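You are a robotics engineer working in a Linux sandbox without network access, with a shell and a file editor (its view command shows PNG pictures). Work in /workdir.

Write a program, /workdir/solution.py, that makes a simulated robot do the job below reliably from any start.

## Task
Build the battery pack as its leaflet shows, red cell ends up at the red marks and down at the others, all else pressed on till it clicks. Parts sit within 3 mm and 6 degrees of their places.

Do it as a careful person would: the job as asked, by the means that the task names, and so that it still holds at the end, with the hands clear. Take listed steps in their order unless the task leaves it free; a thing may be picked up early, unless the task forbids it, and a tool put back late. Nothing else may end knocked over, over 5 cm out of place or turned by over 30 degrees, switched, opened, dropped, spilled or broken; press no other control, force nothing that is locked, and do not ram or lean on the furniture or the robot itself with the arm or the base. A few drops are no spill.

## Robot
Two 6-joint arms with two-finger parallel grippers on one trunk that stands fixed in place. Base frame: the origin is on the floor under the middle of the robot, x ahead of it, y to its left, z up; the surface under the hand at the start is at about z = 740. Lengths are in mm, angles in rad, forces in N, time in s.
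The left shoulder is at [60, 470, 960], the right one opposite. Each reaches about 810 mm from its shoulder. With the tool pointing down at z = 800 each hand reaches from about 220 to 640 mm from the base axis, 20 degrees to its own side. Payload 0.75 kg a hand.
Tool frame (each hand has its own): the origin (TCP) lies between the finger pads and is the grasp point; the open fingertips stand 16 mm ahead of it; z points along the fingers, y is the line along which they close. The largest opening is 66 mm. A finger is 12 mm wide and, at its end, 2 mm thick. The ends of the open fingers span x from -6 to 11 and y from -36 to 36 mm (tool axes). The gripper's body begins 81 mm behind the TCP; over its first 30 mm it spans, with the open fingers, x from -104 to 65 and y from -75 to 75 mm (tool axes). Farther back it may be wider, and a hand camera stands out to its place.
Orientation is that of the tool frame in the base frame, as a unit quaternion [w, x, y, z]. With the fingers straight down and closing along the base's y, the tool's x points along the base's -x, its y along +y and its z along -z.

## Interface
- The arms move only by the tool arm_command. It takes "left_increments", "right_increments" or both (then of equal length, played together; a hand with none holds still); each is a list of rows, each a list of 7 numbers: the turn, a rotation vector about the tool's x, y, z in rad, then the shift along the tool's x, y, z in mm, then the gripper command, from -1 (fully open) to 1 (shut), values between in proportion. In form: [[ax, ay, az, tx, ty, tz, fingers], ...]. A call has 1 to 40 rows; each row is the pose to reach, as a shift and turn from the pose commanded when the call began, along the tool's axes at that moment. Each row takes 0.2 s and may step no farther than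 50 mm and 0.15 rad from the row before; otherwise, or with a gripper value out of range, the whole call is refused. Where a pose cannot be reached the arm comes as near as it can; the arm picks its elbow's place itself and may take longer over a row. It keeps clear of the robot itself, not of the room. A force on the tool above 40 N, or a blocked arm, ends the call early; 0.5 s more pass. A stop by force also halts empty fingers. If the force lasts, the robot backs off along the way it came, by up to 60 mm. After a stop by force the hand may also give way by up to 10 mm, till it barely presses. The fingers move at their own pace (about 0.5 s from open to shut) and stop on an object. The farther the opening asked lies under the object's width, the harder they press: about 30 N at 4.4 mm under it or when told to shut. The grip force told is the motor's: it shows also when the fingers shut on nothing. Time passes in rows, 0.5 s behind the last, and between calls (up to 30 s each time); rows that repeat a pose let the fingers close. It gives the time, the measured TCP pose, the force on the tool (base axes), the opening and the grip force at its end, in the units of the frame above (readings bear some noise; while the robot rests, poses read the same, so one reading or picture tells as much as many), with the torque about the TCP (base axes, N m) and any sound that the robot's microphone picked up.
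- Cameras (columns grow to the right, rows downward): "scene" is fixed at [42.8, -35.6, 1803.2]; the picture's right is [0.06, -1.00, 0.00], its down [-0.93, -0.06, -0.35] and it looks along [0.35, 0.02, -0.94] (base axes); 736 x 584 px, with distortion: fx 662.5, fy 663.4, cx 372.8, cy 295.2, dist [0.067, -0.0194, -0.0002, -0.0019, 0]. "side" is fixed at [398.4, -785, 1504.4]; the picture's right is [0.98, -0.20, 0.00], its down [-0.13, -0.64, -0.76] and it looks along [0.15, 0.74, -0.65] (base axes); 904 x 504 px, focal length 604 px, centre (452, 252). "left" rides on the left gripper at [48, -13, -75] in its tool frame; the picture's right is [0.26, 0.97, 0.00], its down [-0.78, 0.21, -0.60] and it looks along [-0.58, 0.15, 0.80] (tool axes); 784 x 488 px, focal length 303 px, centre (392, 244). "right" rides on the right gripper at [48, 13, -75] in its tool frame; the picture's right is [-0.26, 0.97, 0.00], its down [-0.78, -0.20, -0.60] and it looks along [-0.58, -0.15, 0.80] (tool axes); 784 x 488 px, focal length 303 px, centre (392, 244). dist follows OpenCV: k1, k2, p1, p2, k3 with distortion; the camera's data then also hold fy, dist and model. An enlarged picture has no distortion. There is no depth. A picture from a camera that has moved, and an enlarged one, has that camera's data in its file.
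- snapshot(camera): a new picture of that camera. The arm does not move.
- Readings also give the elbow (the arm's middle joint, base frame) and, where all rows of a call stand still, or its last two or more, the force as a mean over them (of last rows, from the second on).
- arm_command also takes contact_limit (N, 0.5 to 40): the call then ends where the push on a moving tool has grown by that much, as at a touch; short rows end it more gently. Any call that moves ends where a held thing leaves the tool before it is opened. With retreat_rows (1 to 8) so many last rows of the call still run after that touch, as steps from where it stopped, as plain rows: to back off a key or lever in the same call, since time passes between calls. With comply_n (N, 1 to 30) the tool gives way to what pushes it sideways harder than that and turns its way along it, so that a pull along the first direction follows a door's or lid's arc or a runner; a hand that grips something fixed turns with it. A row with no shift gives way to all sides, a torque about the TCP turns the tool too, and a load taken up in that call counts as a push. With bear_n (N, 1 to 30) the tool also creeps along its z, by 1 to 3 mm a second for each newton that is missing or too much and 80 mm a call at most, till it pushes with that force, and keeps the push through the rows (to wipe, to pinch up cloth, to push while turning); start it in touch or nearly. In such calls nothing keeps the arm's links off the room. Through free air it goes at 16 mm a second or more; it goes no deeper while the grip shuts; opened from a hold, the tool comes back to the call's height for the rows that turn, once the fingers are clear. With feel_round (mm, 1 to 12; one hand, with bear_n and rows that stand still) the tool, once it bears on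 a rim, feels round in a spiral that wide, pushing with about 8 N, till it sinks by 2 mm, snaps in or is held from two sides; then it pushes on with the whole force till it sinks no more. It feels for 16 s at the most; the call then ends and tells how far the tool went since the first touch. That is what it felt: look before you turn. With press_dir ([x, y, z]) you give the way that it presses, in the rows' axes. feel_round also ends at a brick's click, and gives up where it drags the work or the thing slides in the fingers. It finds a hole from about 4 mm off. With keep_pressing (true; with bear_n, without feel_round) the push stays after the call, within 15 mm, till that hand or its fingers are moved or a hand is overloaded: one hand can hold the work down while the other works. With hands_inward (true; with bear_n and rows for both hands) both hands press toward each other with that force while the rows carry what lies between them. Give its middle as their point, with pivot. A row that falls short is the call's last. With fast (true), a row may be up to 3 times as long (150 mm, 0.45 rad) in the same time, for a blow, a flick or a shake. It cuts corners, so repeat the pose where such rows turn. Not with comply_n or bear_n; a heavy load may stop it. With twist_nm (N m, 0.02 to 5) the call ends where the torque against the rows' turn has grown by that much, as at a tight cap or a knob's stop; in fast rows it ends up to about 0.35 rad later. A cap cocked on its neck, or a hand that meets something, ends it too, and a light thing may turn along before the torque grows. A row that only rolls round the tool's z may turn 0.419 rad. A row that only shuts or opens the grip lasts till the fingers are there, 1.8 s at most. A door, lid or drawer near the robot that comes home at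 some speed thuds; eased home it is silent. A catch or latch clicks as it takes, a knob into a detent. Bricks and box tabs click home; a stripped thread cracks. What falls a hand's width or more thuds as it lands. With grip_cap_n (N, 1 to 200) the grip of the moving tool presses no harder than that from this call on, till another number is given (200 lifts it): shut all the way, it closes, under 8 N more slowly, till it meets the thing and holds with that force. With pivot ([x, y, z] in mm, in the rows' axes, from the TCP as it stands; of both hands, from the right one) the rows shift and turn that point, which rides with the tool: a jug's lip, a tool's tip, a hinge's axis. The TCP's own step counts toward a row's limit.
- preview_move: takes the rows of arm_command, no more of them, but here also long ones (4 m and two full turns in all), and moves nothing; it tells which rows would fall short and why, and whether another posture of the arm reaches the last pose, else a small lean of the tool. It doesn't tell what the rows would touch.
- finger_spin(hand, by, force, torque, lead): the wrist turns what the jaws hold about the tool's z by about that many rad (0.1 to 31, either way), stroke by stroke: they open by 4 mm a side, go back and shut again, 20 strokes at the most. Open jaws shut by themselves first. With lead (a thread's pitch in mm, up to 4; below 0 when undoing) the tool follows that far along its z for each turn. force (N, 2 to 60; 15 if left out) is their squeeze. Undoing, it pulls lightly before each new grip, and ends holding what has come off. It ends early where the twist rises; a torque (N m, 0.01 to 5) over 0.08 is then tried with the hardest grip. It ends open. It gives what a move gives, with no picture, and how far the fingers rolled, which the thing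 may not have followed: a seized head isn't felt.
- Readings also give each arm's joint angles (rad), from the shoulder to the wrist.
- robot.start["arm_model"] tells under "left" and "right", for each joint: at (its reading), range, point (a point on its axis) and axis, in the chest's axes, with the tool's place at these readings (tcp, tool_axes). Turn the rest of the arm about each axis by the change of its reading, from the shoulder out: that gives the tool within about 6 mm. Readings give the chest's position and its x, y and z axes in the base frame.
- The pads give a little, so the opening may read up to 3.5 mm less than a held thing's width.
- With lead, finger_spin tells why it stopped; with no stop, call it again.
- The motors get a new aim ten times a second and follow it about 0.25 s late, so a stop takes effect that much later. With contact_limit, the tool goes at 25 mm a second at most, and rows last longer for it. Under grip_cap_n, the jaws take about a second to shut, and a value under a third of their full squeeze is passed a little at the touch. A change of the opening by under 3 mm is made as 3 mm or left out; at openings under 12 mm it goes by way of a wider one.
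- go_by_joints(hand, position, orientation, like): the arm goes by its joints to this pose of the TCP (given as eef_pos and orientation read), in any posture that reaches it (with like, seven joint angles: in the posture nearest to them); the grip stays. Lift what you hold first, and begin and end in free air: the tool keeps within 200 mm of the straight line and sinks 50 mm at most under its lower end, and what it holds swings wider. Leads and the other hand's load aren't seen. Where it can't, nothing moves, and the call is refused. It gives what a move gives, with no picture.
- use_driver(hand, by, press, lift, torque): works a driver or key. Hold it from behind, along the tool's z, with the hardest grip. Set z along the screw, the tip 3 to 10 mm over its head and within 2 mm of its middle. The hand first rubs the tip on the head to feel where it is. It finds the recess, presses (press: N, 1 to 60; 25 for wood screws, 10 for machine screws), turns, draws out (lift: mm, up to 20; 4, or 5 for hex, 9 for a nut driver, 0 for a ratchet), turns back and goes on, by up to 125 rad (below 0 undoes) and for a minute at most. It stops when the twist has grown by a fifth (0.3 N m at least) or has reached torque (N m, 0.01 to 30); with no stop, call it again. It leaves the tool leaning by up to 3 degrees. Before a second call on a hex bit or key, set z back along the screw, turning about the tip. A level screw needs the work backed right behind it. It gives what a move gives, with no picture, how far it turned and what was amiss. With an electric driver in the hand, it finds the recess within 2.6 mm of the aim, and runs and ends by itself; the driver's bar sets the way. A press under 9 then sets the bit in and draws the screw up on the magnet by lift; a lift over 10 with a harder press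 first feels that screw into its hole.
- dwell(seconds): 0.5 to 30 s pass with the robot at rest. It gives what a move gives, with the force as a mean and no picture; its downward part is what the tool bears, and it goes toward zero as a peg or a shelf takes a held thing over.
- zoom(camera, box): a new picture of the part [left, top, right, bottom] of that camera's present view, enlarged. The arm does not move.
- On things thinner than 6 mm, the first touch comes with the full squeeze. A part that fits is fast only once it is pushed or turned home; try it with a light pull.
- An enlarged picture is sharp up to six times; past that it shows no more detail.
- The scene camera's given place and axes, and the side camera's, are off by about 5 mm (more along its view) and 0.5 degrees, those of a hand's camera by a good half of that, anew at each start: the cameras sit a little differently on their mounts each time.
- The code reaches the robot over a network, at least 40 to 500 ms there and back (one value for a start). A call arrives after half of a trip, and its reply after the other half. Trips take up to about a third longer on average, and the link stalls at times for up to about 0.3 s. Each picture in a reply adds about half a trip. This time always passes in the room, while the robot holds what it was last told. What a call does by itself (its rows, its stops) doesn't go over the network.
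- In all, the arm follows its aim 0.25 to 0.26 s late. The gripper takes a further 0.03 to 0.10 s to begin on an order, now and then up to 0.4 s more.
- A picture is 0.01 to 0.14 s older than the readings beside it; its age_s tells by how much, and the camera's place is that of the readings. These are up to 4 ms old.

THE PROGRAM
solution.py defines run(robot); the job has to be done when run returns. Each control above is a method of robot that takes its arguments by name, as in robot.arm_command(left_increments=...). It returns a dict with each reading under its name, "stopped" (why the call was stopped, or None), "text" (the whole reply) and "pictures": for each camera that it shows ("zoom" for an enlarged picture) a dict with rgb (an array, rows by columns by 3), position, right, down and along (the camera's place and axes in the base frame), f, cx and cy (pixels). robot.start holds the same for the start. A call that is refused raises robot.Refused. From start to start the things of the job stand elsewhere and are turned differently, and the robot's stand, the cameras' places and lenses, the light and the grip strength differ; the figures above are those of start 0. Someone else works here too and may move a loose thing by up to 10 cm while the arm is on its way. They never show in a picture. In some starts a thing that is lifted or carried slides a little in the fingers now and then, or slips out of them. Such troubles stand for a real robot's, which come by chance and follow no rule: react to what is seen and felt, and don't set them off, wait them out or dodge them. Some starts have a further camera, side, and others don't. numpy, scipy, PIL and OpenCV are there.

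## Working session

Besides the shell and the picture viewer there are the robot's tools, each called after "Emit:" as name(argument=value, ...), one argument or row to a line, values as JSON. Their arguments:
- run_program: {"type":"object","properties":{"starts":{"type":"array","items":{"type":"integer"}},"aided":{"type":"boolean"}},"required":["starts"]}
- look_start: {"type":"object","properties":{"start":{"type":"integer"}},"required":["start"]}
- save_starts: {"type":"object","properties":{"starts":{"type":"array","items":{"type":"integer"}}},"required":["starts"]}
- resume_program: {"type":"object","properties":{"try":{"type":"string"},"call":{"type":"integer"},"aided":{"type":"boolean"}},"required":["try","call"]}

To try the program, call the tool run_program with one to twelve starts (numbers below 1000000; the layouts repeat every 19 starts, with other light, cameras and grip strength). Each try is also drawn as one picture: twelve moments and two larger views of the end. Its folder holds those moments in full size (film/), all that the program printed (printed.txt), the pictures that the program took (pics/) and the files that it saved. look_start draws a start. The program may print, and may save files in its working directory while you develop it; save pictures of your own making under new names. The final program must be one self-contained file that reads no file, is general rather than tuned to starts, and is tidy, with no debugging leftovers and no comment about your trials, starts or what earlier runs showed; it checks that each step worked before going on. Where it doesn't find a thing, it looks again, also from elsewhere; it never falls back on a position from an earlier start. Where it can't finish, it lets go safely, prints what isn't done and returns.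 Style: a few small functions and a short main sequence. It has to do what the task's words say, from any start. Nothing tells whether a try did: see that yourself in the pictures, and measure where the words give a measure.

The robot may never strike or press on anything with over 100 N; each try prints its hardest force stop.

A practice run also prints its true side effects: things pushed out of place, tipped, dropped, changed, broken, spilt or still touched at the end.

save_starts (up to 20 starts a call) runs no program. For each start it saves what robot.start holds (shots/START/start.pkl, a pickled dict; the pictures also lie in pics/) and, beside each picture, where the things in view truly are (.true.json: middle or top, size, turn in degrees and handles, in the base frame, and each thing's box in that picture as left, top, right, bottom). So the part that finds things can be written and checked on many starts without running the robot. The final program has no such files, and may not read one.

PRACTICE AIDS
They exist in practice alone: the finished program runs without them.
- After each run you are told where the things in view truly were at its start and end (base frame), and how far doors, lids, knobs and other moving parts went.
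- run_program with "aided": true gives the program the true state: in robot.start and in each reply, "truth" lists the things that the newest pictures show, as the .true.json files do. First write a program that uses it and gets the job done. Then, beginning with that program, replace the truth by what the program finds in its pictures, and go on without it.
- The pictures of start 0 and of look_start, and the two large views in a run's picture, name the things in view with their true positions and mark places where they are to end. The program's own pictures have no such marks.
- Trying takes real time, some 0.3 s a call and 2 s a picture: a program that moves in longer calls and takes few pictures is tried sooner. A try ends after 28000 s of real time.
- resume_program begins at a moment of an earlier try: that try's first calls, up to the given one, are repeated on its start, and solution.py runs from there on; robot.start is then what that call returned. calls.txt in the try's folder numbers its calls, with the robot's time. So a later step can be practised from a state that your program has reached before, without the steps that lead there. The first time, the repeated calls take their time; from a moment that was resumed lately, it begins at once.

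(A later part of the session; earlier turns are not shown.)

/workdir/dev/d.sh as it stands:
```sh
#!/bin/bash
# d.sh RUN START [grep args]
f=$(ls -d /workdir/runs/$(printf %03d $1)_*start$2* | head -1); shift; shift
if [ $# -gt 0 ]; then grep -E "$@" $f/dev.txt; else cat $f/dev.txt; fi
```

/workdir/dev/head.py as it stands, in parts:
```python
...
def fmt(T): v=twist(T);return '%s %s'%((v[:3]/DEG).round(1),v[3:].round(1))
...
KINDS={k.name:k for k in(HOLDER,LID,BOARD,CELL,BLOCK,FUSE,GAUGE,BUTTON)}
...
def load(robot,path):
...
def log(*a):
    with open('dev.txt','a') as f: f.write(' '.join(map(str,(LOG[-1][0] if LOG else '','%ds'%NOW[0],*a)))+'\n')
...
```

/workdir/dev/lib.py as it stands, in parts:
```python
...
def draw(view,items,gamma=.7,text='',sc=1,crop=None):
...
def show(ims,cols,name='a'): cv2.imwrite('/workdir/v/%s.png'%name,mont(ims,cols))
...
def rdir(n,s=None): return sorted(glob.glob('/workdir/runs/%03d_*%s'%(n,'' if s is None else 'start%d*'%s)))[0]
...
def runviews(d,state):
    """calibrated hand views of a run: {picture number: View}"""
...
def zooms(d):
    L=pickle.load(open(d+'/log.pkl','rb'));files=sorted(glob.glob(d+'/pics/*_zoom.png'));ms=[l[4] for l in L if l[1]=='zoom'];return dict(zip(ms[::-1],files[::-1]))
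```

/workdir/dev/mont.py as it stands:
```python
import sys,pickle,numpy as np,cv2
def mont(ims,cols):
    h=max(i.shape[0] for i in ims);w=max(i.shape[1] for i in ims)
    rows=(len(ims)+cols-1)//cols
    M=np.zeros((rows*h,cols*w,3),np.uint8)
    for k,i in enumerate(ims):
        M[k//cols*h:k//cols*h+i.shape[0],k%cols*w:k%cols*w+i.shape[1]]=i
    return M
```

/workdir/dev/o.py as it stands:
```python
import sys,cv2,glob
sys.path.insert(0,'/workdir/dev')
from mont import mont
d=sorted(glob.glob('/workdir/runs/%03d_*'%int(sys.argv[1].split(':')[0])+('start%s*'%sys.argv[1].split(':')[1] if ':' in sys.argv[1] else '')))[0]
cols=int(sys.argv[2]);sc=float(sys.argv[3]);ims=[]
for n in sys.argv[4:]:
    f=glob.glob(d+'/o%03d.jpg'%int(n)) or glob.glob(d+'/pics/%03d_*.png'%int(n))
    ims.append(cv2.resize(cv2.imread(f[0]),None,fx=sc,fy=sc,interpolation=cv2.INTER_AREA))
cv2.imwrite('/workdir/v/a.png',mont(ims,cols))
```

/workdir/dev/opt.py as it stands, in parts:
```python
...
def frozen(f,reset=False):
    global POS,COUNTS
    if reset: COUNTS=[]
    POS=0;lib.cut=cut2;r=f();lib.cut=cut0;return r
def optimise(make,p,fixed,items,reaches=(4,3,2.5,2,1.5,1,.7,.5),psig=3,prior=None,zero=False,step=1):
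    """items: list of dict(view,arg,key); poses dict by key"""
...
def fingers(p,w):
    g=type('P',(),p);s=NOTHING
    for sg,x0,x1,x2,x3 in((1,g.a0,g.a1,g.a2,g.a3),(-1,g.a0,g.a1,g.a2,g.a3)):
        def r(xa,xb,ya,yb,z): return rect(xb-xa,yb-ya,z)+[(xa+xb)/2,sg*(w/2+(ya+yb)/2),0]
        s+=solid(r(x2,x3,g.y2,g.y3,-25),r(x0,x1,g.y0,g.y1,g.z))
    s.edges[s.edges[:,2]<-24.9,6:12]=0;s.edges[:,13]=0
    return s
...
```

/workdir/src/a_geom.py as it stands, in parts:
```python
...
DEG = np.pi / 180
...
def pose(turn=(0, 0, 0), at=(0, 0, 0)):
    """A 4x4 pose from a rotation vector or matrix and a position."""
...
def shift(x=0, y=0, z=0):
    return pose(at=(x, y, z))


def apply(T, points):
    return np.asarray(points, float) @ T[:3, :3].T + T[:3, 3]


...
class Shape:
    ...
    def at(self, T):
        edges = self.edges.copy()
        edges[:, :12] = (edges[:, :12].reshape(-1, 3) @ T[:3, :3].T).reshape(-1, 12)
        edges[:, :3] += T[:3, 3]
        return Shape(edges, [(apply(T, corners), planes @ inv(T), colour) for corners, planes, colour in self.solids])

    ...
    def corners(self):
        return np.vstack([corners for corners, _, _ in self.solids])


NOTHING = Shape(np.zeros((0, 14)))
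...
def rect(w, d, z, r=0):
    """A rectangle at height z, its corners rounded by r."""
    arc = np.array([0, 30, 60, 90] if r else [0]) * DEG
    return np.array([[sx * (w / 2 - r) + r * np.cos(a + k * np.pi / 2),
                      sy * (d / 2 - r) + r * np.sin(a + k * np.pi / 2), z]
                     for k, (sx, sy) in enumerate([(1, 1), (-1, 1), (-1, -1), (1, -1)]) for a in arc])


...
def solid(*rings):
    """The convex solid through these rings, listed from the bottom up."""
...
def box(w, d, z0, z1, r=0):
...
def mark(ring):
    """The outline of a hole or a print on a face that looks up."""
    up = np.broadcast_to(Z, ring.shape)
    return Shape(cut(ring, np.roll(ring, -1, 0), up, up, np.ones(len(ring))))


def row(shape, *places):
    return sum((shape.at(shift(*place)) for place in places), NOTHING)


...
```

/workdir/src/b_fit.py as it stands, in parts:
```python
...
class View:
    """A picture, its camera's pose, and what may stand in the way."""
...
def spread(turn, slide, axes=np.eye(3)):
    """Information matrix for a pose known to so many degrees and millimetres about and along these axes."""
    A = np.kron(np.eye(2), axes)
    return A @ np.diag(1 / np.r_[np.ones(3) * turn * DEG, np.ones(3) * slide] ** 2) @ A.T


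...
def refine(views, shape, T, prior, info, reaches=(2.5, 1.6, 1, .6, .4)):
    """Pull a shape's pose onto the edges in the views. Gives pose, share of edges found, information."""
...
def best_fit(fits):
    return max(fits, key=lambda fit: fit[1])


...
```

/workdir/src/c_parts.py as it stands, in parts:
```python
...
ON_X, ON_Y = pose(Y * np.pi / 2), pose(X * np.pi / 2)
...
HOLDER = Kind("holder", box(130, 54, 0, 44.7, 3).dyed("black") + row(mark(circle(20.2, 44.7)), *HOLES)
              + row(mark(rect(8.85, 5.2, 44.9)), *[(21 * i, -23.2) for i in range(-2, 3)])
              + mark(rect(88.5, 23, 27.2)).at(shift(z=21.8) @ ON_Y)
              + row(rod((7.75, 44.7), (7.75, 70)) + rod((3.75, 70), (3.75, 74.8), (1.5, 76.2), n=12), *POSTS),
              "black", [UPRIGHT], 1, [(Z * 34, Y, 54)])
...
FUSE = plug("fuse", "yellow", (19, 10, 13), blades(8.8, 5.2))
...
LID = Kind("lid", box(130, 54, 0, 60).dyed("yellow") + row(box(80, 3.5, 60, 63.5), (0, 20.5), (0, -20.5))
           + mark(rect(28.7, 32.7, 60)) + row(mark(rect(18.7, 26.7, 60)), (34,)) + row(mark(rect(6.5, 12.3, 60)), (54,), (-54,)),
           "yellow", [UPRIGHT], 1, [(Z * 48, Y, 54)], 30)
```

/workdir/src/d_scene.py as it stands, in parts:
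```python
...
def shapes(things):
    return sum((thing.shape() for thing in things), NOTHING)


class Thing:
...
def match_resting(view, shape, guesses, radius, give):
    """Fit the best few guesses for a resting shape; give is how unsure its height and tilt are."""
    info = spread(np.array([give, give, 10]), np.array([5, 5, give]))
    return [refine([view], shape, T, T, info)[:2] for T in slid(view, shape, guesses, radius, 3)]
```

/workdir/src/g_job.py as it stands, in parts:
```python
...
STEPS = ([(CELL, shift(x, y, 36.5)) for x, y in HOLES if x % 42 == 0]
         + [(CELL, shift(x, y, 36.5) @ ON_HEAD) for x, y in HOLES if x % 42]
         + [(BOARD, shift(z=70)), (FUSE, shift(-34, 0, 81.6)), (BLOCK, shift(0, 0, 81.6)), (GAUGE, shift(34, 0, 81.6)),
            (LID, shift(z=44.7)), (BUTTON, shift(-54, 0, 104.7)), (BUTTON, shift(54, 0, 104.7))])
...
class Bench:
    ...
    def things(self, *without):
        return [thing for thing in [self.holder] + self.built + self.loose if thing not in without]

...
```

```bash
cd /workdir/dev; for s in 31 32 35; do echo == $s; ./d.sh 27 $s | cut -c1-190 | sed -n '/BUILT 10/,$p' | grep -v -E "^[0-9]+ [0-9]+s (fit|insert|take) SET" | awk '/STOCK/{n++} n<2' | head -75; done
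```

```text
== 31
501 598s BUILT 10 cell
504 606s   locate board q0.80 [ 464.8 -219.9  768.6] moved [ 0.6  1.1  0.1  0.5 -0.2  1.4] [504]
507 610s    lower 2 [-0.2 -0.1  0.6] [  0.1   1.5 -28.9] [0.6, -0.1, 2.2]
515 616s    lower 7 [0.1 0.3 0.9] [ 0.7 -0.1  0.4] [-1.3, -0.7, 2.8]
518 621s TAKEN board right final 6.8 w 21 20.5 lean29 head89 camdn tiltY-0 [ 464. -220.  761.] -> lean30 head91 camdn tiltY-0 [504. -34. 821.] tip [-2.6 -0.9  2.3]
524 629s   sight q0.64 part [ 0.3 -1.5  0.1 -1.6 -0.4  0.4] pack [ 0.3 -0.7  0.2  1.4 -0.4  0.6] [520, 522, 524]
536 642s    lower 12 [-0.3  1.   0.9] [-1.6 -0.6 -0.8] [1.1, -2.1, 11.4]
538 644s    heard  snap
539 645s    press 3 True [ 0.1  0.  -0.1] [ 0.1 -0.2 -0.9] [ 0.1 -0.1 -0.9]
545 651s   sight q0.74 part [-0.5  1.  -0.9  1.1  0.5 -0.3] pack [-0.2  0.7 -0.5  0.6 -0.4  0.1] [544, 545]
545 651s BUILT 11 board
548 658s   locate fuse q0.95 [319.8 -61.1 758.7] moved [ 0.6 -2.1  0.7  0.3  1.4  2.9] [548]
552 663s    lower 3 [-0.4 -0.1 -0.5] [  2.1  -0.5 -26.8] [-1.6, 1.7, 3.4]
560 669s    lower 7 [-0.6  0.3 -0.6] [-0.4  0.3  0.7] [-2.2, -5.5, 3.6]
563 674s TAKEN fuse right final 5.4 w 19 17.8 lean31 head2 camdn tiltY1 [322. -63. 756.] -> lean60 head-0 camup tiltY1 [505.  -1. 833.] tip [-2.1 -0.7  5.8]
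563 674s refused go_by_joints it found no way there; nothing moved
568 681s   sight q0.81 part [ 0.1 -4.3  0.6  0.4 -2.7  1. ] pack [-0.4  0.4 -0.7 -1.8  1.   0.2] [567, 569]
572 687s    lower 4 [-2.   1.4 -2.5] [ -0.5  -0.7 -18.7] [0.1, 1.1, 3.8]
574 687s   sight q0.84 part [-0.3  0.2 -0.4 -0.2  0.2  0.1] pack [ 0.2 -0.4 -0.1  0.3  0.  -0.3] [574, 575]
582 697s    lower 8 [-1.3  1.5 -2.1] [-1.4 -1.3 -9.5] [-5.6, -8.2, 6.4]
589 704s    press 7 False [ 0.4  0.3 -0.2] [ 0.5  0.5 -0.3] [ 0.9  0.6 -0.5] [ 0.9  0.6 -0.5] [ 0.9  0.7 -0.6] [ 0.9  0.7 -0.8] [ 0.7  0.6 -0.7]
593 706s   sight q0.82 part [-0.9 -0.2 -0.1 -0.2 -0.   0.3] pack [ 0.1 -0.1  0.   0.6 -1.6 -0.4] [593, 594]
608 722s    lower 15 [-0.7  0.7 -0.8] [-1.8 -0.4 -7.8] [-8.5, -12.6, 13.0]
612 725s    heard  snap
613 727s    press 5 True [0.1 0.1 0. ] [-0.2  0.  -0.5] [-0.5  0.1 -2.2] [-0.8  0.  -5.6] [-0.7  0.2 -6. ]
619 733s   sight q0.73 part [ 0.3 -0.4  0.1  0.7  0.5  1.7] pack [ 0.1  0.1  0.   0.8  0.9 -0.1] [619, 620]
619 733s BUILT 12 fuse
623 740s   locate terminal block q0.93 [311.4  26.2 766.8] moved [0.9 1.7 0.1 1.4 1.  1.4] [624]
627 746s    lower 3 [ 0.3 -0.2 -0. ] [ -0.3   1.3 -29.4] [-2.8, -3.9, 3.2]
633 751s    lower 5 [0.2 0.4 0.5] [ 1.2  0.2 -0. ] [-1.6, -2.6, 3.0]
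636 756s TAKEN terminal block right final 5.6 w 30 28.9 lean28 head151 camdn tiltY-0 [310.  25. 759.] -> lean30 head91 camdn tiltY0 [506. -35. 833.] tip [3.3 1.  5.1]
641 761s   sight q0.82 part [-1.5  0.1  0.  -4.8  0.4  1.4] pack [-0.3  0.1  0.1  1.  -1.3  0.8] [640, 642]
643 765s    lower 2 [ 0.1 -0.4  0.2] [  0.3   1.4 -16.8] [3.1, 2.0, 1.7]
645 765s   sight q0.83 part [ 0.2  0.3 -0.2  2.9 -3.8 -0.6] pack [ 0.3 -0.1  0.3 -0.   0.1 -0.2] [645, 646]
658 779s    lower 13 [-0.3  0.3  0.3] [-2.7 -0.6 -5.7] [-1.7, -2.6, 8.3]
663 783s    heard  snap
664 785s    press 6 True [ 0.1  0.5 -0.8] [ 0.   0.7 -1.1] [ 0.1  0.4 -1.4] [-0.7  0.6 -5.2] [-0.7  0.6 -6.9] [-1.1  0.3 -6.7]
670 791s   sight q0.81 part [0.3 0.2 0.2 1.5 1.1 0.1] pack [ 0.  -0.2 -0.3  1.7  1.2 -0.6] [670, 671]
670 791s BUILT 13 terminal block
673 799s   locate gauge q0.82 [613.  286.  759.2] moved [ 1.   2.2  0.1  2.1 -0.7  0.5] [674]
678 806s    lower 4 [-0.  -0.  -0.2] [  0.2  -0.7 -28.1] [2.6, -0.6, 3.0]
687 813s    lower 8 [-0.6  0.   0.5] [ 1.1 -1.2  1.9] [-8.5, 3.2, 3.5]
690 818s TAKEN gauge left relay 4.4 w 24 22.9 lean17 head29 camup tiltY-0 [616. 289. 759.] -> lean16 head31 camup tiltY-0 [367.  83. 759.] tip [ 6.6 -1.   7.4]
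706 834s    lower 14 [0.5 0.9 0.2] [-1.5  0.1 -1.8] [-3.9, 5.8, 15.5]
710 841s LAID gauge [363.4  79.9 759. ]
713 845s   locate gauge q0.95 [363.2  79.1 760. ] moved [ 1.8 -1.1 -0.7 -0.2 -0.8  1. ] [714]
718 852s    lower 4 [ 0.1 -0.2 -0.3] [  1.6   0.3 -25.3] [0.1, 1.4, 1.6]
726 858s    lower 7 [-0.7  0.3 -0.2] [-1.   0.5  1. ] [-1.4, -2.5, 2.1]
729 863s TAKEN gauge right final 6.4 w 24 22.9 lean23 head32 camup tiltY-1 [369.  83. 759.] -> lean67 head90 camdn tiltY-0 [509. -69. 833.] tip [-5.9 -0.9  7.4]
734 870s   sight q0.62 part [ 0.1  0.2 -0.3 -1.9  0.5  0.1] pack [ 0.  -0.   0.2 -2.5  1.2  0.4] [733, 735]
737 875s    lower 3 [0.1 0.1 0.2] [  0.6   1.  -18.6] [-5.1, -3.0, 3.2]
739 875s   sight q0.81 part [ 0.9 -0.4  1.2  0.3  0.7 -0.2] pack [ 0.1  0.2 -0.3  2.2  0.4 -0.9] [739, 740]
749 886s    lower 10 [-0.9 -0.   0.4] [-1.7 -0.3 -5.7] [-10.1, -6.5, 12.8]
751 887s    heard  snap
752 888s    press 3 True [ 0.5  0.3 -0.1] [-0.1  0.5 -5.5] [ 0.   0.7 -5.4]
758 894s   sight q0.67 part [ 0.7 -0.4  0.   1.2 -0.8  0.3] pack [-0.2 -0.2  0.1  1.2 -0.6 -0.1] [758, 759]
758 894s BUILT 14 gauge
762 903s   locate lid q0.70 [ 537.8 -303.6  779.9] moved [ 0.6  5.   0.1 -1.4  1.2  0.6] [763]
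767 909s    lower 4 [ 0.2 -0.5  0.1] [  1.1  -0.3 -29.9] [-0.7, -0.5, 2.1]
783 918s STOCK holder [ -0.    0.1 -88.9] [509.9 -33.6 750.3] li[ 577 -257  780] bu[441 -59 758] bu[386  17 758]
785 929s   locate lid q0.64 [ 576.5 -256.6  779.6] moved [ 1.   2.9  0.3 -0.2  0.3 -0.1] [786]
790 936s    lower 4 [ 0.1  0.  -0.1] [  0.2   0.7 -27.8] [-0.3, -0.3, 3.5]
798 942s    lower 7 [ 0.6  0.5 -0. ] [-0.4 -0.2  0.2] [-6.6, -2.3, 1.7]
801 947s TAKEN lid right relay 5.0 w 54 53.1 lean7 head60 camside tiltY3 [ 578. -257.  748.] -> lean7 head116 camside tiltY1 [ 542. -256.  751.] tip [ 0.7 -0.3 42.7]
815 960s    lower 12 [ 0.1  0.2 -0. ] [0.2 0.5 1.1] [-0.4, -0.9, 2.4]
819 967s LAID lid [ 541.8 -256.5  782.8]
821 968s   locate lid q0.68 [ 542.7 -255.4  779.4] moved [-0.3  0.4 -0.1  0.8  1.1 -3.4] [822]
826 974s    lower 4 [0.1 0.  0.6] [  1.1   1.9 -27. ] [-3.8, -2.6, 2.3]
835 982s    lower 8 [-0.1  0.1 -0.5] [0.2 0.4 0.9] [0.9, 1.9, 3.3]
838 987s TAKEN lid right final 7.0 w 54 53.1 lean38 head-59 camdn tiltY0 [ 542. -257.  751.] -> lean38 head92 camdn tiltY0 [510. -34. 796.] tip [-3.4  1.  42.3]
845 997s   sight q0.38 part [ 0.2  0.1 -0.2  0.2  0.1  0.7] pack [ 0.2 -0.1  0.9 -0.7  1.6  0.5] [842, 844, 846]
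848 1004s    lower 3 [ 0.2 -0.5  0.2] [  0.9   1.7 -40.1] [-7.9, -6.2, -0.2]
852 1008s   sight q0.37 part [-0.2  0.1  0.1  0.3 -0.2 -0.7] pack [-0.  -0.2  0.3  0.2 -0.8  0.3] [850, 851, 853]
861 1020s    lower 9 [ 0.1 -0.4  0.4] [-1.2  0.1  0.2] [0.9, 0.1, 1.9]
866 1025s    heard  snap
== 32
548 658s BUILT 10 cell
551 666s   locate board q0.73 [ 461.4 -216.4  767.5] moved [-0.3 -2.4  0.1  0.6 -0.1  2.4] [555]
555 670s    lower 3 [-0.1 -0.3 -0.2] [  2.4  -0.7 -27.5] [0.4, -0.8, 2.8]
567 680s    lower 11 [-0.8  1.1  0.8] [-2.6 -0.5 -0.6] [-3.5, -3.0, 12.3]
570 685s TAKEN board right final 6.9 w 21 20.7 lean31 head88 camup tiltY1 [ 461. -216.  759.] -> lean31 head85 camup tiltY1 [506. -31. 821.] tip [-3.4  3.3  4.4]
576 693s   sight q0.69 part [ 0.3  0.7 -0.6  4.2  1.3 -0.2] pack [-0.2 -0.1  0.2 -0.7  0.   1.6] [576, 578, 580]
588 707s    lower 12 [-0.2 -1.  -0.5] [ 0.2 -1.1 -5.1] [-4.2, -3.7, 5.9]
595 714s    heard  snap
595 714s    press 7 True [ 0.2  0.1 -0.1] [ 0.4  0.3 -0.3] [ 0.6  0.4 -0.6] [ 0.6  0.3 -0.9] [ 0.5  0.4 -1.3] [ 0.5  0.3 -1.5] [-0.2 -1.7 -6.3]
601 720s   sight q0.66 part [ 0.3  0.4 -0.1 -0.2 -1.1 -0.3] pack [-0.3 -0.   0.  -0.4 -0.6 -0. ] [604, 605]
601 720s BUILT 11 board
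604 727s   locate fuse q0.90 [305.7 -25.  757.3] moved [ 1.8 -1.2  0.4  0.8  2.4  1.3] [608]
608 733s    lower 3 [ 0.2  0.1 -0.3] [ -1.3  -1.1 -27.1] [1.1, -1.9, 3.3]
616 740s    lower 7 [ 0.8 -0.3 -0.7] [ 0.1  0.7 -0.2] [-1.0, 2.6, 3.7]
619 745s TAKEN fuse left final 5.4 w 19 17.9 lean38 head-106 camdn tiltY0 [304. -30. 756.] -> lean52 head-3 camup tiltY1 [507.   2. 833.] tip [-0.4  0.1  5.7]
624 750s   sight q0.55 part [-0.6 -0.4  0.3  2.8 -1.9 -0.6] pack [ 0.3  0.6  0.1 -0.5 -0.1 -1.6] [626, 628]
628 756s    lower 4 [ 0.1  0.8 -0.1] [ -0.5   1.4 -15.6] [1.6, -1.2, 2.6]
630 756s   sight q0.72 part [ 0.9  2.4  0.6 -1.1 -0.2  0.7] pack [ 0.2  0.3  0.1 -0.3  0.3  0.1] [633, 634]
639 767s    lower 9 [-0.5  0.5 -0.4] [-1.   0.4 -8.1] [-5.3, 4.9, 10.0]
644 771s    heard  snap
645 773s    press 6 True [ 0.6 -0.5 -0.2] [ 0.3 -0.5 -1. ] [ 0.3 -0.2 -3. ] [-1.1 -0.1 -5.3] [-2.4 -0.2 -9.3] [-2.3 -0.2 -8.5]
651 779s   sight q0.65 part [ 1.4 -7.1 -0.   0.2  0.5  3. ] pack [-0.2 -0.2 -0.4  1.  -0.5  0.9] [654, 655]
656 784s   sight q0.70 part [ 2.  -8.1  0.3 -0.9  0.7  2. ] pack [ 0.2  0.   0.2  0.1  0.2 -0.6] [657, 658, 660]
657 788s confirm SETBACK the fuse is not in its place
679 795s STOCK holder [ -0.4   0.6 -92.1] [505.1 -32.  750.6] li[ 576 -183  780] te[591  48 765] fu[ 796 -424  750] ga[348 -62 759] bu[ 504 -289  758] bu[274  16 748]
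== 35
528 594s BUILT 10 cell
531 601s   locate board q0.78 [ 466.2 -222.2  767.5] moved [ 0.4 -1.5  0.4 -0.7  0.1 -2.1] [533]
534 604s    lower 2 [-0.1 -0.1  0.2] [  0.2   0.3 -29.3] [0.4, 0.5, 3.2]
547 614s    lower 12 [-0.8  0.5  0.5] [-2.8 -1.5 -0.5] [-6.6, -5.4, 17.2]
550 619s TAKEN board right final 6.5 w 21 20.8 lean23 head87 camup tiltY1 [ 467. -222.  764.] -> lean23 head91 camup tiltY1 [508. -29. 821.] tip [-3.9  4.2  3.6]
556 626s   sight q0.70 part [-0.4  0.9 -0.3  5.1  1.7 -0.3] pack [-0.   0.4 -0.2  0.9 -1.1  1. ] [554, 556, 558]
565 637s    lower 9 [ 0.8 -1.4 -0.6] [-1.3 -0.4 -0.5] [6.5, 3.1, 9.8]
569 640s    heard  snap
570 642s    press 5 True [-0.3 -0.1 -0.4] [-0.2  0.1 -0.5] [-0.3  0.  -0.8] [-0.6 -0.5 -1.8] [-0.7 -0.5 -1.5]
576 647s   sight q0.76 part [ 0.1 -0.6  0.3  0.2  0.5 -0.4] pack [ 0.1 -0.4 -0.1  0.4  0.6 -1.1] [577, 578]
576 647s BUILT 11 board
579 654s   locate fuse q0.91 [ 404.3 -105.   757.8] moved [ 0.7  1.1  0.5 -1.   0.1  1.7] [581]
583 658s    lower 3 [-0.1  0.2 -0.1] [ -0.5  -0.4 -28.9] [-4.6, -3.0, 2.9]
591 664s    lower 7 [-0.6  0.4  0.4] [-0.1  0.5  0.4] [-6.8, -4.2, 3.4]
594 669s TAKEN fuse right final 4.7 w 19 18.0 lean37 head116 camup tiltY1 [ 404. -103.  756.] -> lean52 head5 camdn tiltY1 [507.   5. 833.] tip [ 0.8 -0.6  7.5]
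599 674s   sight q0.67 part [ 0.3 -1.8 -0.2  3.6  0.3 -3. ] pack [-0.4  0.3  0.1 -0.5 -0.1  1. ] [599, 601]
616 691s    lower 17 [-0.4  1.2 -0.1] [-1.6 -0.4 -6.4] [-5.2, -4.5, 9.3]
623 697s    press 7 False [ 0.5 -0.2 -0.9] [ 0.5 -0.1 -1.7] [ 0.2  0.  -2.4] [-2.   0.2 -6. ] [-2.   0.  -6.6] [-2.2 -0.2 -7.6] [-2.1  0.1 -7.6]
629 702s   sight q0.52 part [ 3.6 -6.3  1.1 -1.   0.6  2. ] pack [ 0.1  0.2 -0.1  0.5  1.   0. ] [630, 631]
634 708s   sight q0.83 part [  0.8 -11.1   0.   -1.4  -0.4   2.8] pack [-0.1 -0.3 -0.1  0.1 -0.1 -0.2] [633, 634, 636]
635 712s confirm SETBACK the fuse is not in its place
653 719s STOCK holder [ -0.4   0.  -86.7] [509.2 -28.7 752. ] li[ 596 -257  782] te[456 -98 766] ga[317  41 759] bu[305 120 747] bu[330 -59 758]
```

```bash
cd /workdir/dev; python o.py 27:32 3 .55 633 634 655 657 658 660; cp ../v/a.png ../v/b.png; python o.py 27:35 3 .55 599 601 631 633 634 636; awk '$1>=630 && $1<=645' ../runs/027_start32/sink.txt; awk '$1>=600 && $1<=617' ../runs/027_start35/sink.txt
```

```text
631 [-0.6 -1.4 -0.5] [  0.8   1.7 -16.1] drop 2.7 R F [0.4, -1.7, 3.8] 
632 [-0.8 -0.3 -1. ] [ -0.8  -0.9 -13.5] drop 2.0  F [0.2, -2.0, 3.0] 
633 [-0.8 -0.3 -0.6] [  0.   -0.3 -10.9] drop 2.0  F [1.6, -3.1, 4.1] 
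634 [-0.8 -0.3 -0.4] [ 0.6 -0.  -9.8] drop 0.0  F [-0.5, -2.3, 3.2] 
635 [-0.6 -0.3 -0.5] [ 0.4  0.  -9.6] drop 2.0  F [1.1, -3.6, 4.9] 
636 [-0.5 -0.  -0.4] [ 0.1  0.2 -9. ] drop 2.0  F [-4.7, 6.1, 6.4] 
637 [-0.5  0.2 -0.3] [ 0.1  0.2 -8.6] drop 2.0  F [-2.4, 0.9, 6.9] 
638 [0. 0. 0.] [ 0.   0.  -8.3] drop 2.0  F [-2.6, 2.1, 7.9] 
639 [0. 0. 0.] [ 0.  0. -8.] drop 2.0  F [-5.3, 4.9, 10.0] 
600 [0.4 0.7 0.7] [ -0.3   4.6 -13.9] drop 2.0  F [-5.9, -7.7, 2.2] 
601 [0.2 1.2 0.4] [ -1.6   2.7 -13.6] drop 2.0  F [-4.4, -6.3, 2.3] 
602 [-0.3  1.  -0.4] [ -0.8  -0.9 -12.2] drop 0.0  F [-0.8, -0.7, 2.4] 
603 [-0.5  0.9 -0.5] [ -1.1  -1.5 -12. ] drop 0.0  F [-2.7, -5.2, 1.8] 
604 [-0.5  0.9 -0.3] [ -1.   -1.4 -11.7] drop 0.0  F [-2.1, -3.1, 0.9] 
605 [-0.4  0.1 -0.2] [ 1.2 -0.5 -9.4] drop 0.0  F [-2.6, -6.3, 1.1] 
606 [-0.3  0.3 -0.1] [ 0.8 -0.4 -9.6] drop 0.0  F [-3.3, -6.6, 1.7] 
607 [-0.2  0.4 -0.1] [ 0.7 -0.3 -9.7] drop 0.0  F [-5.9, -9.0, 1.4] 
608 [-0.1  0.4 -0.3] [ 0.7 -0.2 -9.7] drop 0.0  F [-2.3, -5.4, 1.0] 
609 [0.  1.  0.2] [ -1.1   1.4 -11.3] drop 0.0  F [0.3, 2.7, 2.3] 
610 [-0.2  1.  -0.1] [ -1.1  -0.3 -11.1] drop 2.0  F [1.9, 2.9, 2.0] 
611 [-0.3  0.9 -0.2] [-0.4 -0.1 -9.9] drop 2.0  F [0.8, 2.2, 3.0] 
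612 [-0.4  0.9  0. ] [-0.7  0.4 -9. ] drop 2.0  F [-7.1, -10.0, 5.5] 
613 [0. 0. 0.] [ 0.   0.  -7.1] drop 2.0  F [-3.4, -4.9, 5.1] 
614 [0. 0. 0.] [ 0.   0.  -7.2] drop 2.0  F [-4.4, -6.0, 7.6] 
615 [0. 0. 0.] [ 0.   0.  -6.7] drop 2.0  F [-3.3, -3.5, 8.0] 
616 [0. 0. 0.] [ 0.   0.  -6.7] drop 2.0  F [-5.2, -4.5, 9.3] 
```

View /workdir/v/b.png

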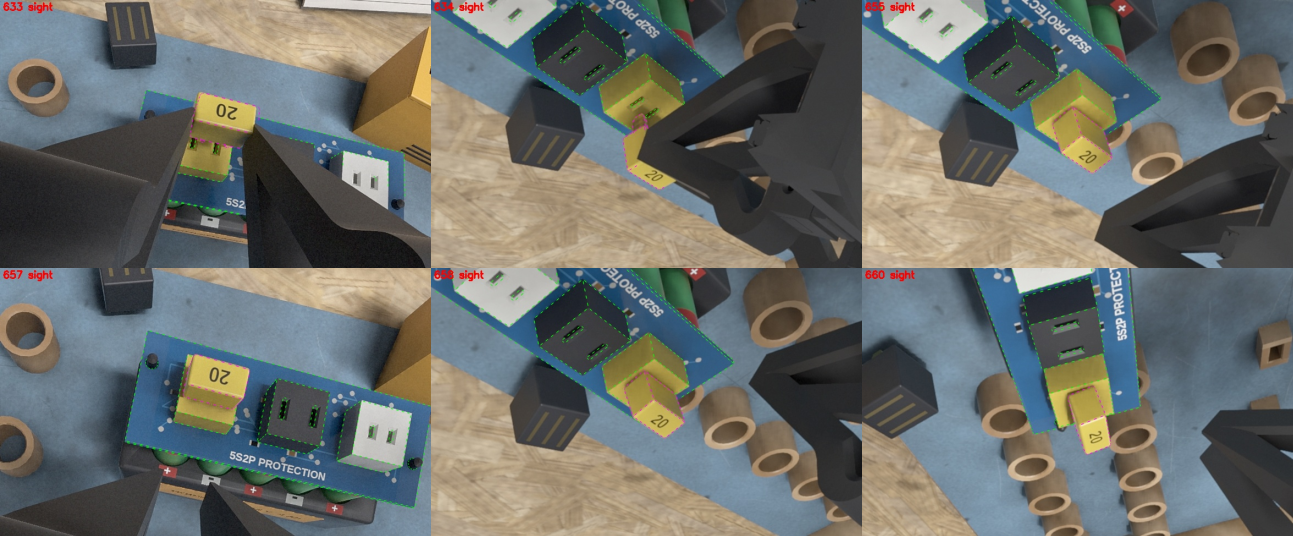

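View /workdir/v/a.png

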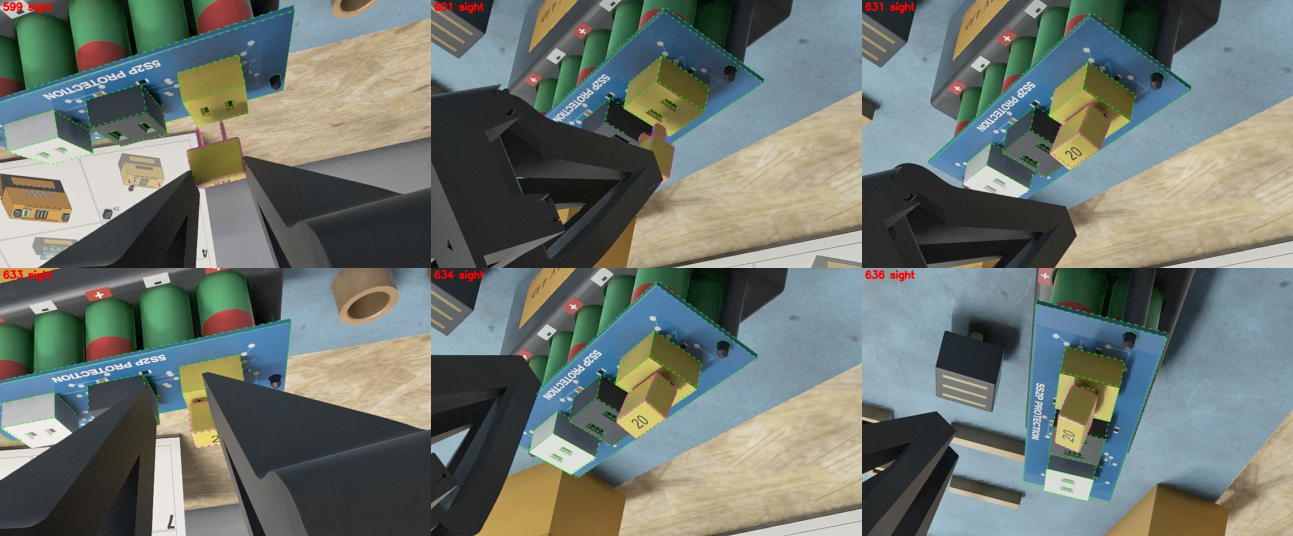

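```bash
cd /workdir/dev; cat > sg.py <<'E'
from opt import *
def sights(run,starts=None):
    out=[]
    for d in sorted(glob.glob('/workdir/runs/%03d_*'%run)):
        s=int(d.split('start')[1].split('_')[0])
        if starts and s not in starts: continue
        Zs=zooms(d);states={int(f.split('state')[1][:-4]):f for f in glob.glob(d+'/state*.pkl')};L=pickle.load(open(d+'/log.pkl','rb'));n_of={l[4]:l[0] for l in L}
        for f in sorted(glob.glob(d+'/sight*.pkl'),key=lambda f:int(f.split('sight')[1][:-4])):
            S=pickle.load(open(f,'rb'));S['d']=d;S['s']=s;S['m']=S['views'][0][0];S['files']=[Zs[m] for m,_ in S['views']]
            S['state']=states[max(n for n in states if n<=n_of[S['m']])];out.append(S)
    return out
def load_views(S,after=True):
    vs=[]
    for f,(m,T0),T1 in zip(S['files'],S['views'],S['after'][2]):
        p=json.load(open(f[:-4]+'.json'));p['rgb']=cv2.imread(f)[:,:,::-1].copy();v=View(p,T1 if after else T0);v.m=m;vs.append(v)
    return vs
def hands(S): return sum((fingers(w).at(T) for T,w in S['hands']),NOTHING)
def built(S,H): return [Thing(k,H@seat) for k,seat in STEPS[:S['n']]]
def items_for(Ss,kind,as_base=False):
    items=[];poses={}
    for S in Ss:
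        H=S['after'][1];things=[Thing(HOLDER,H)]+built(S,H)+[Thing(KINDS[S['kind']],S['after'][0])]
        mine=[t for t in (things if as_base else things[-1:]) if t.kind is kind]
        if not mine: continue
        for v in load_views(S):
            v.screen=hands(S)+shapes(t for t in things if t is not mine[-1]);items.append(dict(view=v,arg=0,key=(S['s'],S['m'])))
        poses[S['s'],S['m']]=mine[-1].T
    return items,poses
def G(p): return type('P',(),p)
def crops(items,poses,s,idx,r=130,sc=1.5,cols=5):
    show([draw(items[i]['view'],[(s,poses[items[i]['key']])],sc=sc,crop=(apply(poses[items[i]['key']],s.corners().mean(0)),r),text=str(items[i]['view'].m)) for i in idx],cols)
E
cat > c9.py <<'E'
from sg import *
Ss=sights(27)
items,poses=items_for(Ss,FUSE);print(len(items))
def mk(p,a=0):
    g=G(p);blade=solid(rect(.5,g.bt,-g.l),rect(1.2,g.bw,-g.l+2),rect(1.2,g.bw,0));return box(g.w,g.d,0,g.h,g.r)+row(blade,(g.ap/2,),(-g.ap/2,))
p=dict(w=19,d=10,h=13,r=1,bt=2.9,bw=5.2,l=8,ap=8.8)
p,poses=optimise(mk,p,['r'],(items,poses),reaches=(1.5,1.5,1.5,1,1,1,.7,.7,.5,.4,.4),psig=2,step=.5,prior=spread(3,2))
s=frozen(lambda:mk(p),True);crops(items,poses,s,range(0,len(items),2)[:15],r=120,sc=1.4)
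E
python c9.py
```

```text
Traceback (most recent call last):
  File "/workdir/dev/c9.py", line 3, in <module>
    items,poses=items_for(Ss,FUSE);print(len(items))
                ~~~~~~~~~^^^^^^^^^
  File "/workdir/dev/sg.py", line 26, in items_for
    v.screen=hands(S)+shapes(t for t in things if t is not mine[-1]);items.append(dict(view=v,arg=0,key=(S['s'],S['m'])))
             ~~~~~^^^
  File "/workdir/dev/sg.py", line 17, in hands
    def hands(S): return sum((fingers(w).at(T) for T,w in S['hands']),NOTHING)
                         ~~~^^^^^^^^^^^^^^^^^^^^^^^^^^^^^^^^^^^^^^^^^^^^^^^^^^
  File "/workdir/dev/sg.py", line 17, in <genexpr>
    def hands(S): return sum((fingers(w).at(T) for T,w in S['hands']),NOTHING)
                              ~~~~~~~^^^
TypeError: fingers() missing 1 required positional argument: 'w'
```

```bash
cd /workdir/dev; sed -i 's/sum((fingers(w)/sum((lib.fingers(w)/' sg.py; sed -i 's/range(0,len(items),2)\[:15\]/range(0,len(items),2)[:15]/' c9.py; python c9.py
```

```text
24
w=18.79(0.07) d=10.24(0.04) h=12.88(0.07) bt=3.04(0.53) bw=5.21(0.17) l=8.03(0.16) ap=8.93(0.13)
[0.77 0.89 0.86 0.91 0.86 0.89 0.73 0.76 0.79 0.31 0.68 0.68 0.64 0.73 0.75 0.72 0.8  0.79 0.56 0.82 0.8  0.77 0.84 0.86]
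```

View /workdir/v/a.png

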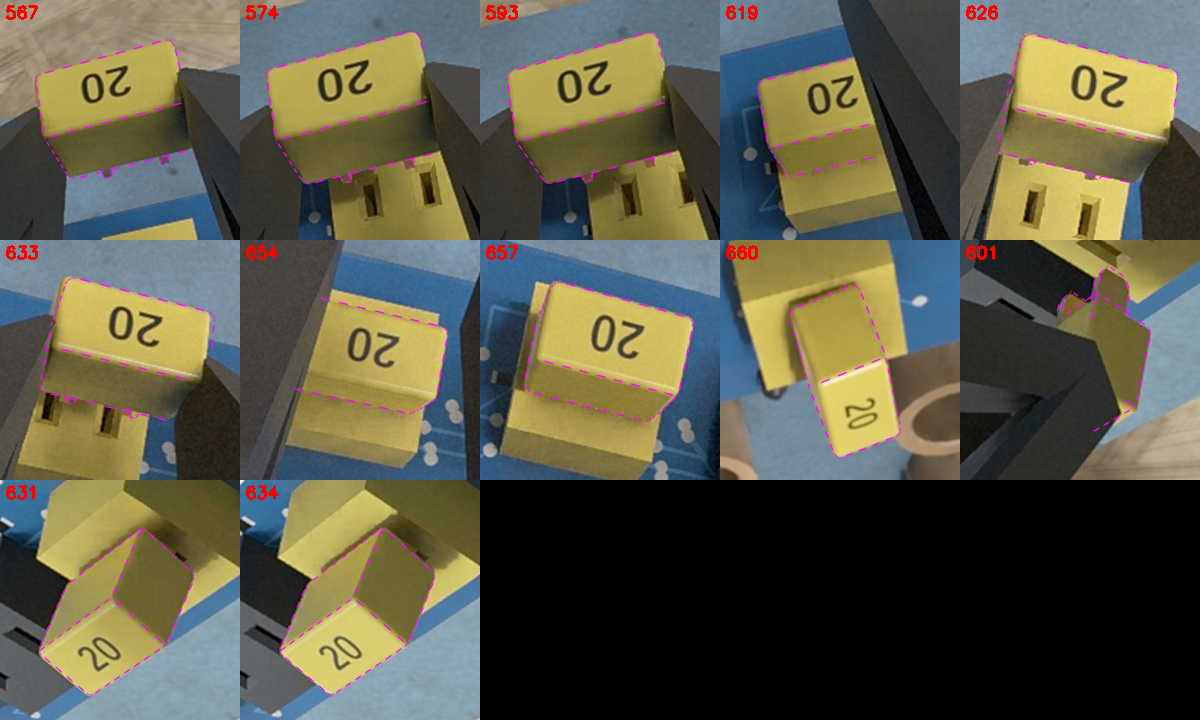

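```bash
cd /workdir/dev; ./d.sh 27 31 | cut -c1-190 | sed -n '/^866/,+8p'; cp ../v/a.png ../v/c.png; python o.py 27:31 3 .55 850 851 853 874 877 880 2>&1 | tail -1; ls ../runs/027_start31/o8[6-9]*; cp ../v/a.png ../v/b.png;  cp ../v/c.png ../v/a.png
```

```text
866 1025s    heard  snap
867 1026s    press 6 True [-0.8 -0.4 -4.3] [-0.7 -0.3 -4.6] [-0.6 -0.1 -4.8] [-0.6 -0.2 -4.8] [-0.7 -0.4 -5.5] [-0.8 -0.4 -5.3]
873 1033s   sight q0.54 part [ 0.3  0.2  0.2  0.4 -0.3 -5.8] pack [ 0.  -0.6 -0.2 -0.3 -0.1 -0.2] [873, 874]
878 1040s   sight q0.36 part [ 1.   1.1  0.3  0.8 -0.8 -3.1] pack [-0.1 -0.1  0.1 -0.2 -0.6 -0.4] [876, 877, 879]
879 1047s confirm SETBACK the lid is not in its place
879 1047s insert SETBACK the lid is not in its place
879 1047s fit SETBACK the lid is not in its place
891 1051s STOCK holder [  0.8  -0.6 -87.8] [509.4 -33.5 750.5] li[519 -40 783] bu[441 -59 758] bu[386  17 758]
891 1051s take SETBACK the lid is out of reach
IndexError: list index out of range
../runs/027_start31/o873.jpg
../runs/027_start31/o874.jpg
../runs/027_start31/o876.jpg
../runs/027_start31/o877.jpg
../runs/027_start31/o879.jpg
```

```bash
cd /workdir/dev; python o.py 27:31 2 .8 822 851 877 879
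```

```text
(no output)
```

View /workdir/v/a.png

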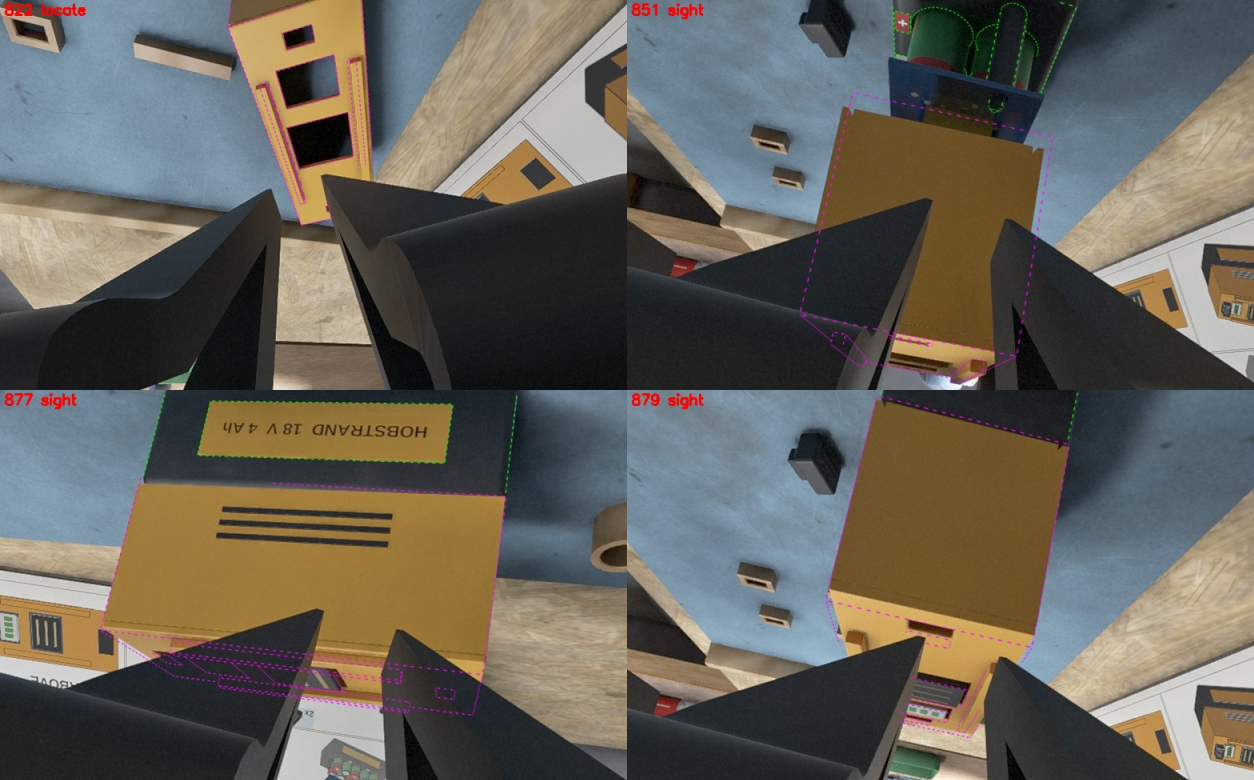

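```bash
cd /workdir/dev; cat > c9.py <<'E'
from sg import *
Ss=sights(27)
d=rdir(27,31);V=runviews(d,sorted(glob.glob(d+'/state8*.pkl'))[0])
items,poses=items_for(Ss,LID)
for it in items: it['view'].screen+=V[it['view'].m].screen
def mk(p,a=0):
    g=G(p);return (box(g.w,g.d,0,g.h)+row(box(g.rl,g.rw,g.h,g.rh),(0,g.ry),(0,-g.ry))+mark(rect(g.w1,g.d1,g.h))+row(mark(rect(g.w2,g.d2,g.h)),(g.x2,))+row(mark(rect(g.ws,g.ds,g.h)),(g.xs,),(-g.xs,))
      +sum((mark(rect(g.vl,g.vw,g.d/2+.1)).at(shift(z=g.v0+k*g.vp)@ON_Y) for k in range(3)),NOTHING))
p=dict(w=130,d=54,h=56,rl=80,rw=3.5,rh=60,ry=20.5,w1=28.7,d1=32.7,w2=18.7,d2=26.7,x2=34,ws=6.5,ds=12.3,xs=54,vl=58,vw=2,v0=11,vp=5)
s=frozen(lambda:mk(p),True)
for k in poses:
    vs=[it['view'] for it in items if it['key']==k];T=poses[k];poses[k]=best_fit(refine(vs,s,shift(z=z)@T,T,spread(2,5),(4,2.5,1.6,1,.6)) for z in(0,2,4,6))[0];print(k,fmt(poses[k]))
for m,T in((763,pose(Z*86*DEG,(540,-305,751))),(822,pose(Z*-59*DEG,(542,-256,751)))):
    for mm in (m,m+5,m+6):
      if mm in V:
        v=V[mm];T=best_fit(match_resting(v,s,[T@pose(Z*a*DEG) for a in range(0,360,5)],15,1))[0];items.append(dict(view=v,arg=0,key=m));poses[m]=T
p,poses=optimise(mk,p,[],(items,poses),reaches=(3,3,2,2,1.5,1.5,1.5,1,1,1,.7,.7,.5,.4,.4),psig=2,step=1,prior=spread(3,3))
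for k in poses: print(k,fmt(poses[k]))
s=frozen(lambda:mk(p),True);show([draw(it['view'],[(s,poses[it['key']])],sc=.5,text=str(it['view'].m)) for it in items[3:]][:12],3)
E
python c9.py
```

```text
(31, 842) [ -1.7   0.1 -89.1] [506.1 -36.2 868.6]
(31, 850) [ -0.8   0.8 -87.5] [507.3 -34.6 839.3]
(31, 873) [ -0.3   0.3 -87.6] [509.7 -33.2 792.8]
(31, 876) [  0.1   0.3 -87.6] [509.1 -33.4 795. ]
w=129.81(0.05) d=54.29(0.04) h=56.39(0.04) rl=79.17(0.14) rw=4.70(0.03) rh=60.19(0.05) ry=22.39(0.02) w1=28.97(0.14) d1=33.07(0.10) w2=18.36(0.08) d2=27.36(0.07) x2=34.05(0.05) ws=6.43(0.05) ds=13.42(0.07) xs=53.82(0.04) vl=60.40(0.31) vw=2.93(0.05) v0=11.47(0.05) vp=4.98(0.03)
[0.6  0.63 0.8  0.66 0.78 0.6  0.56 0.49 0.56 0.76 0.69 0.07 0.11 0.72 0.75]
(31, 842) [ -2.1   0.8 -88.8] [505.5 -36.1 868.4]
(31, 850) [ -1.1   1.2 -87.5] [507.2 -34.7 838.9]
(31, 873) [  0.5   0.1 -87.5] [509.7 -32.9 793.3]
(31, 876) [ -0.1   0.2 -87.5] [509.2 -33.6 794.8]
763 [ 0.  -0.2 85.8] [ 527.7 -297.8  749.8]
822 [  0.1   0.8 119.8] [ 542.4 -256.2  750.2]
```

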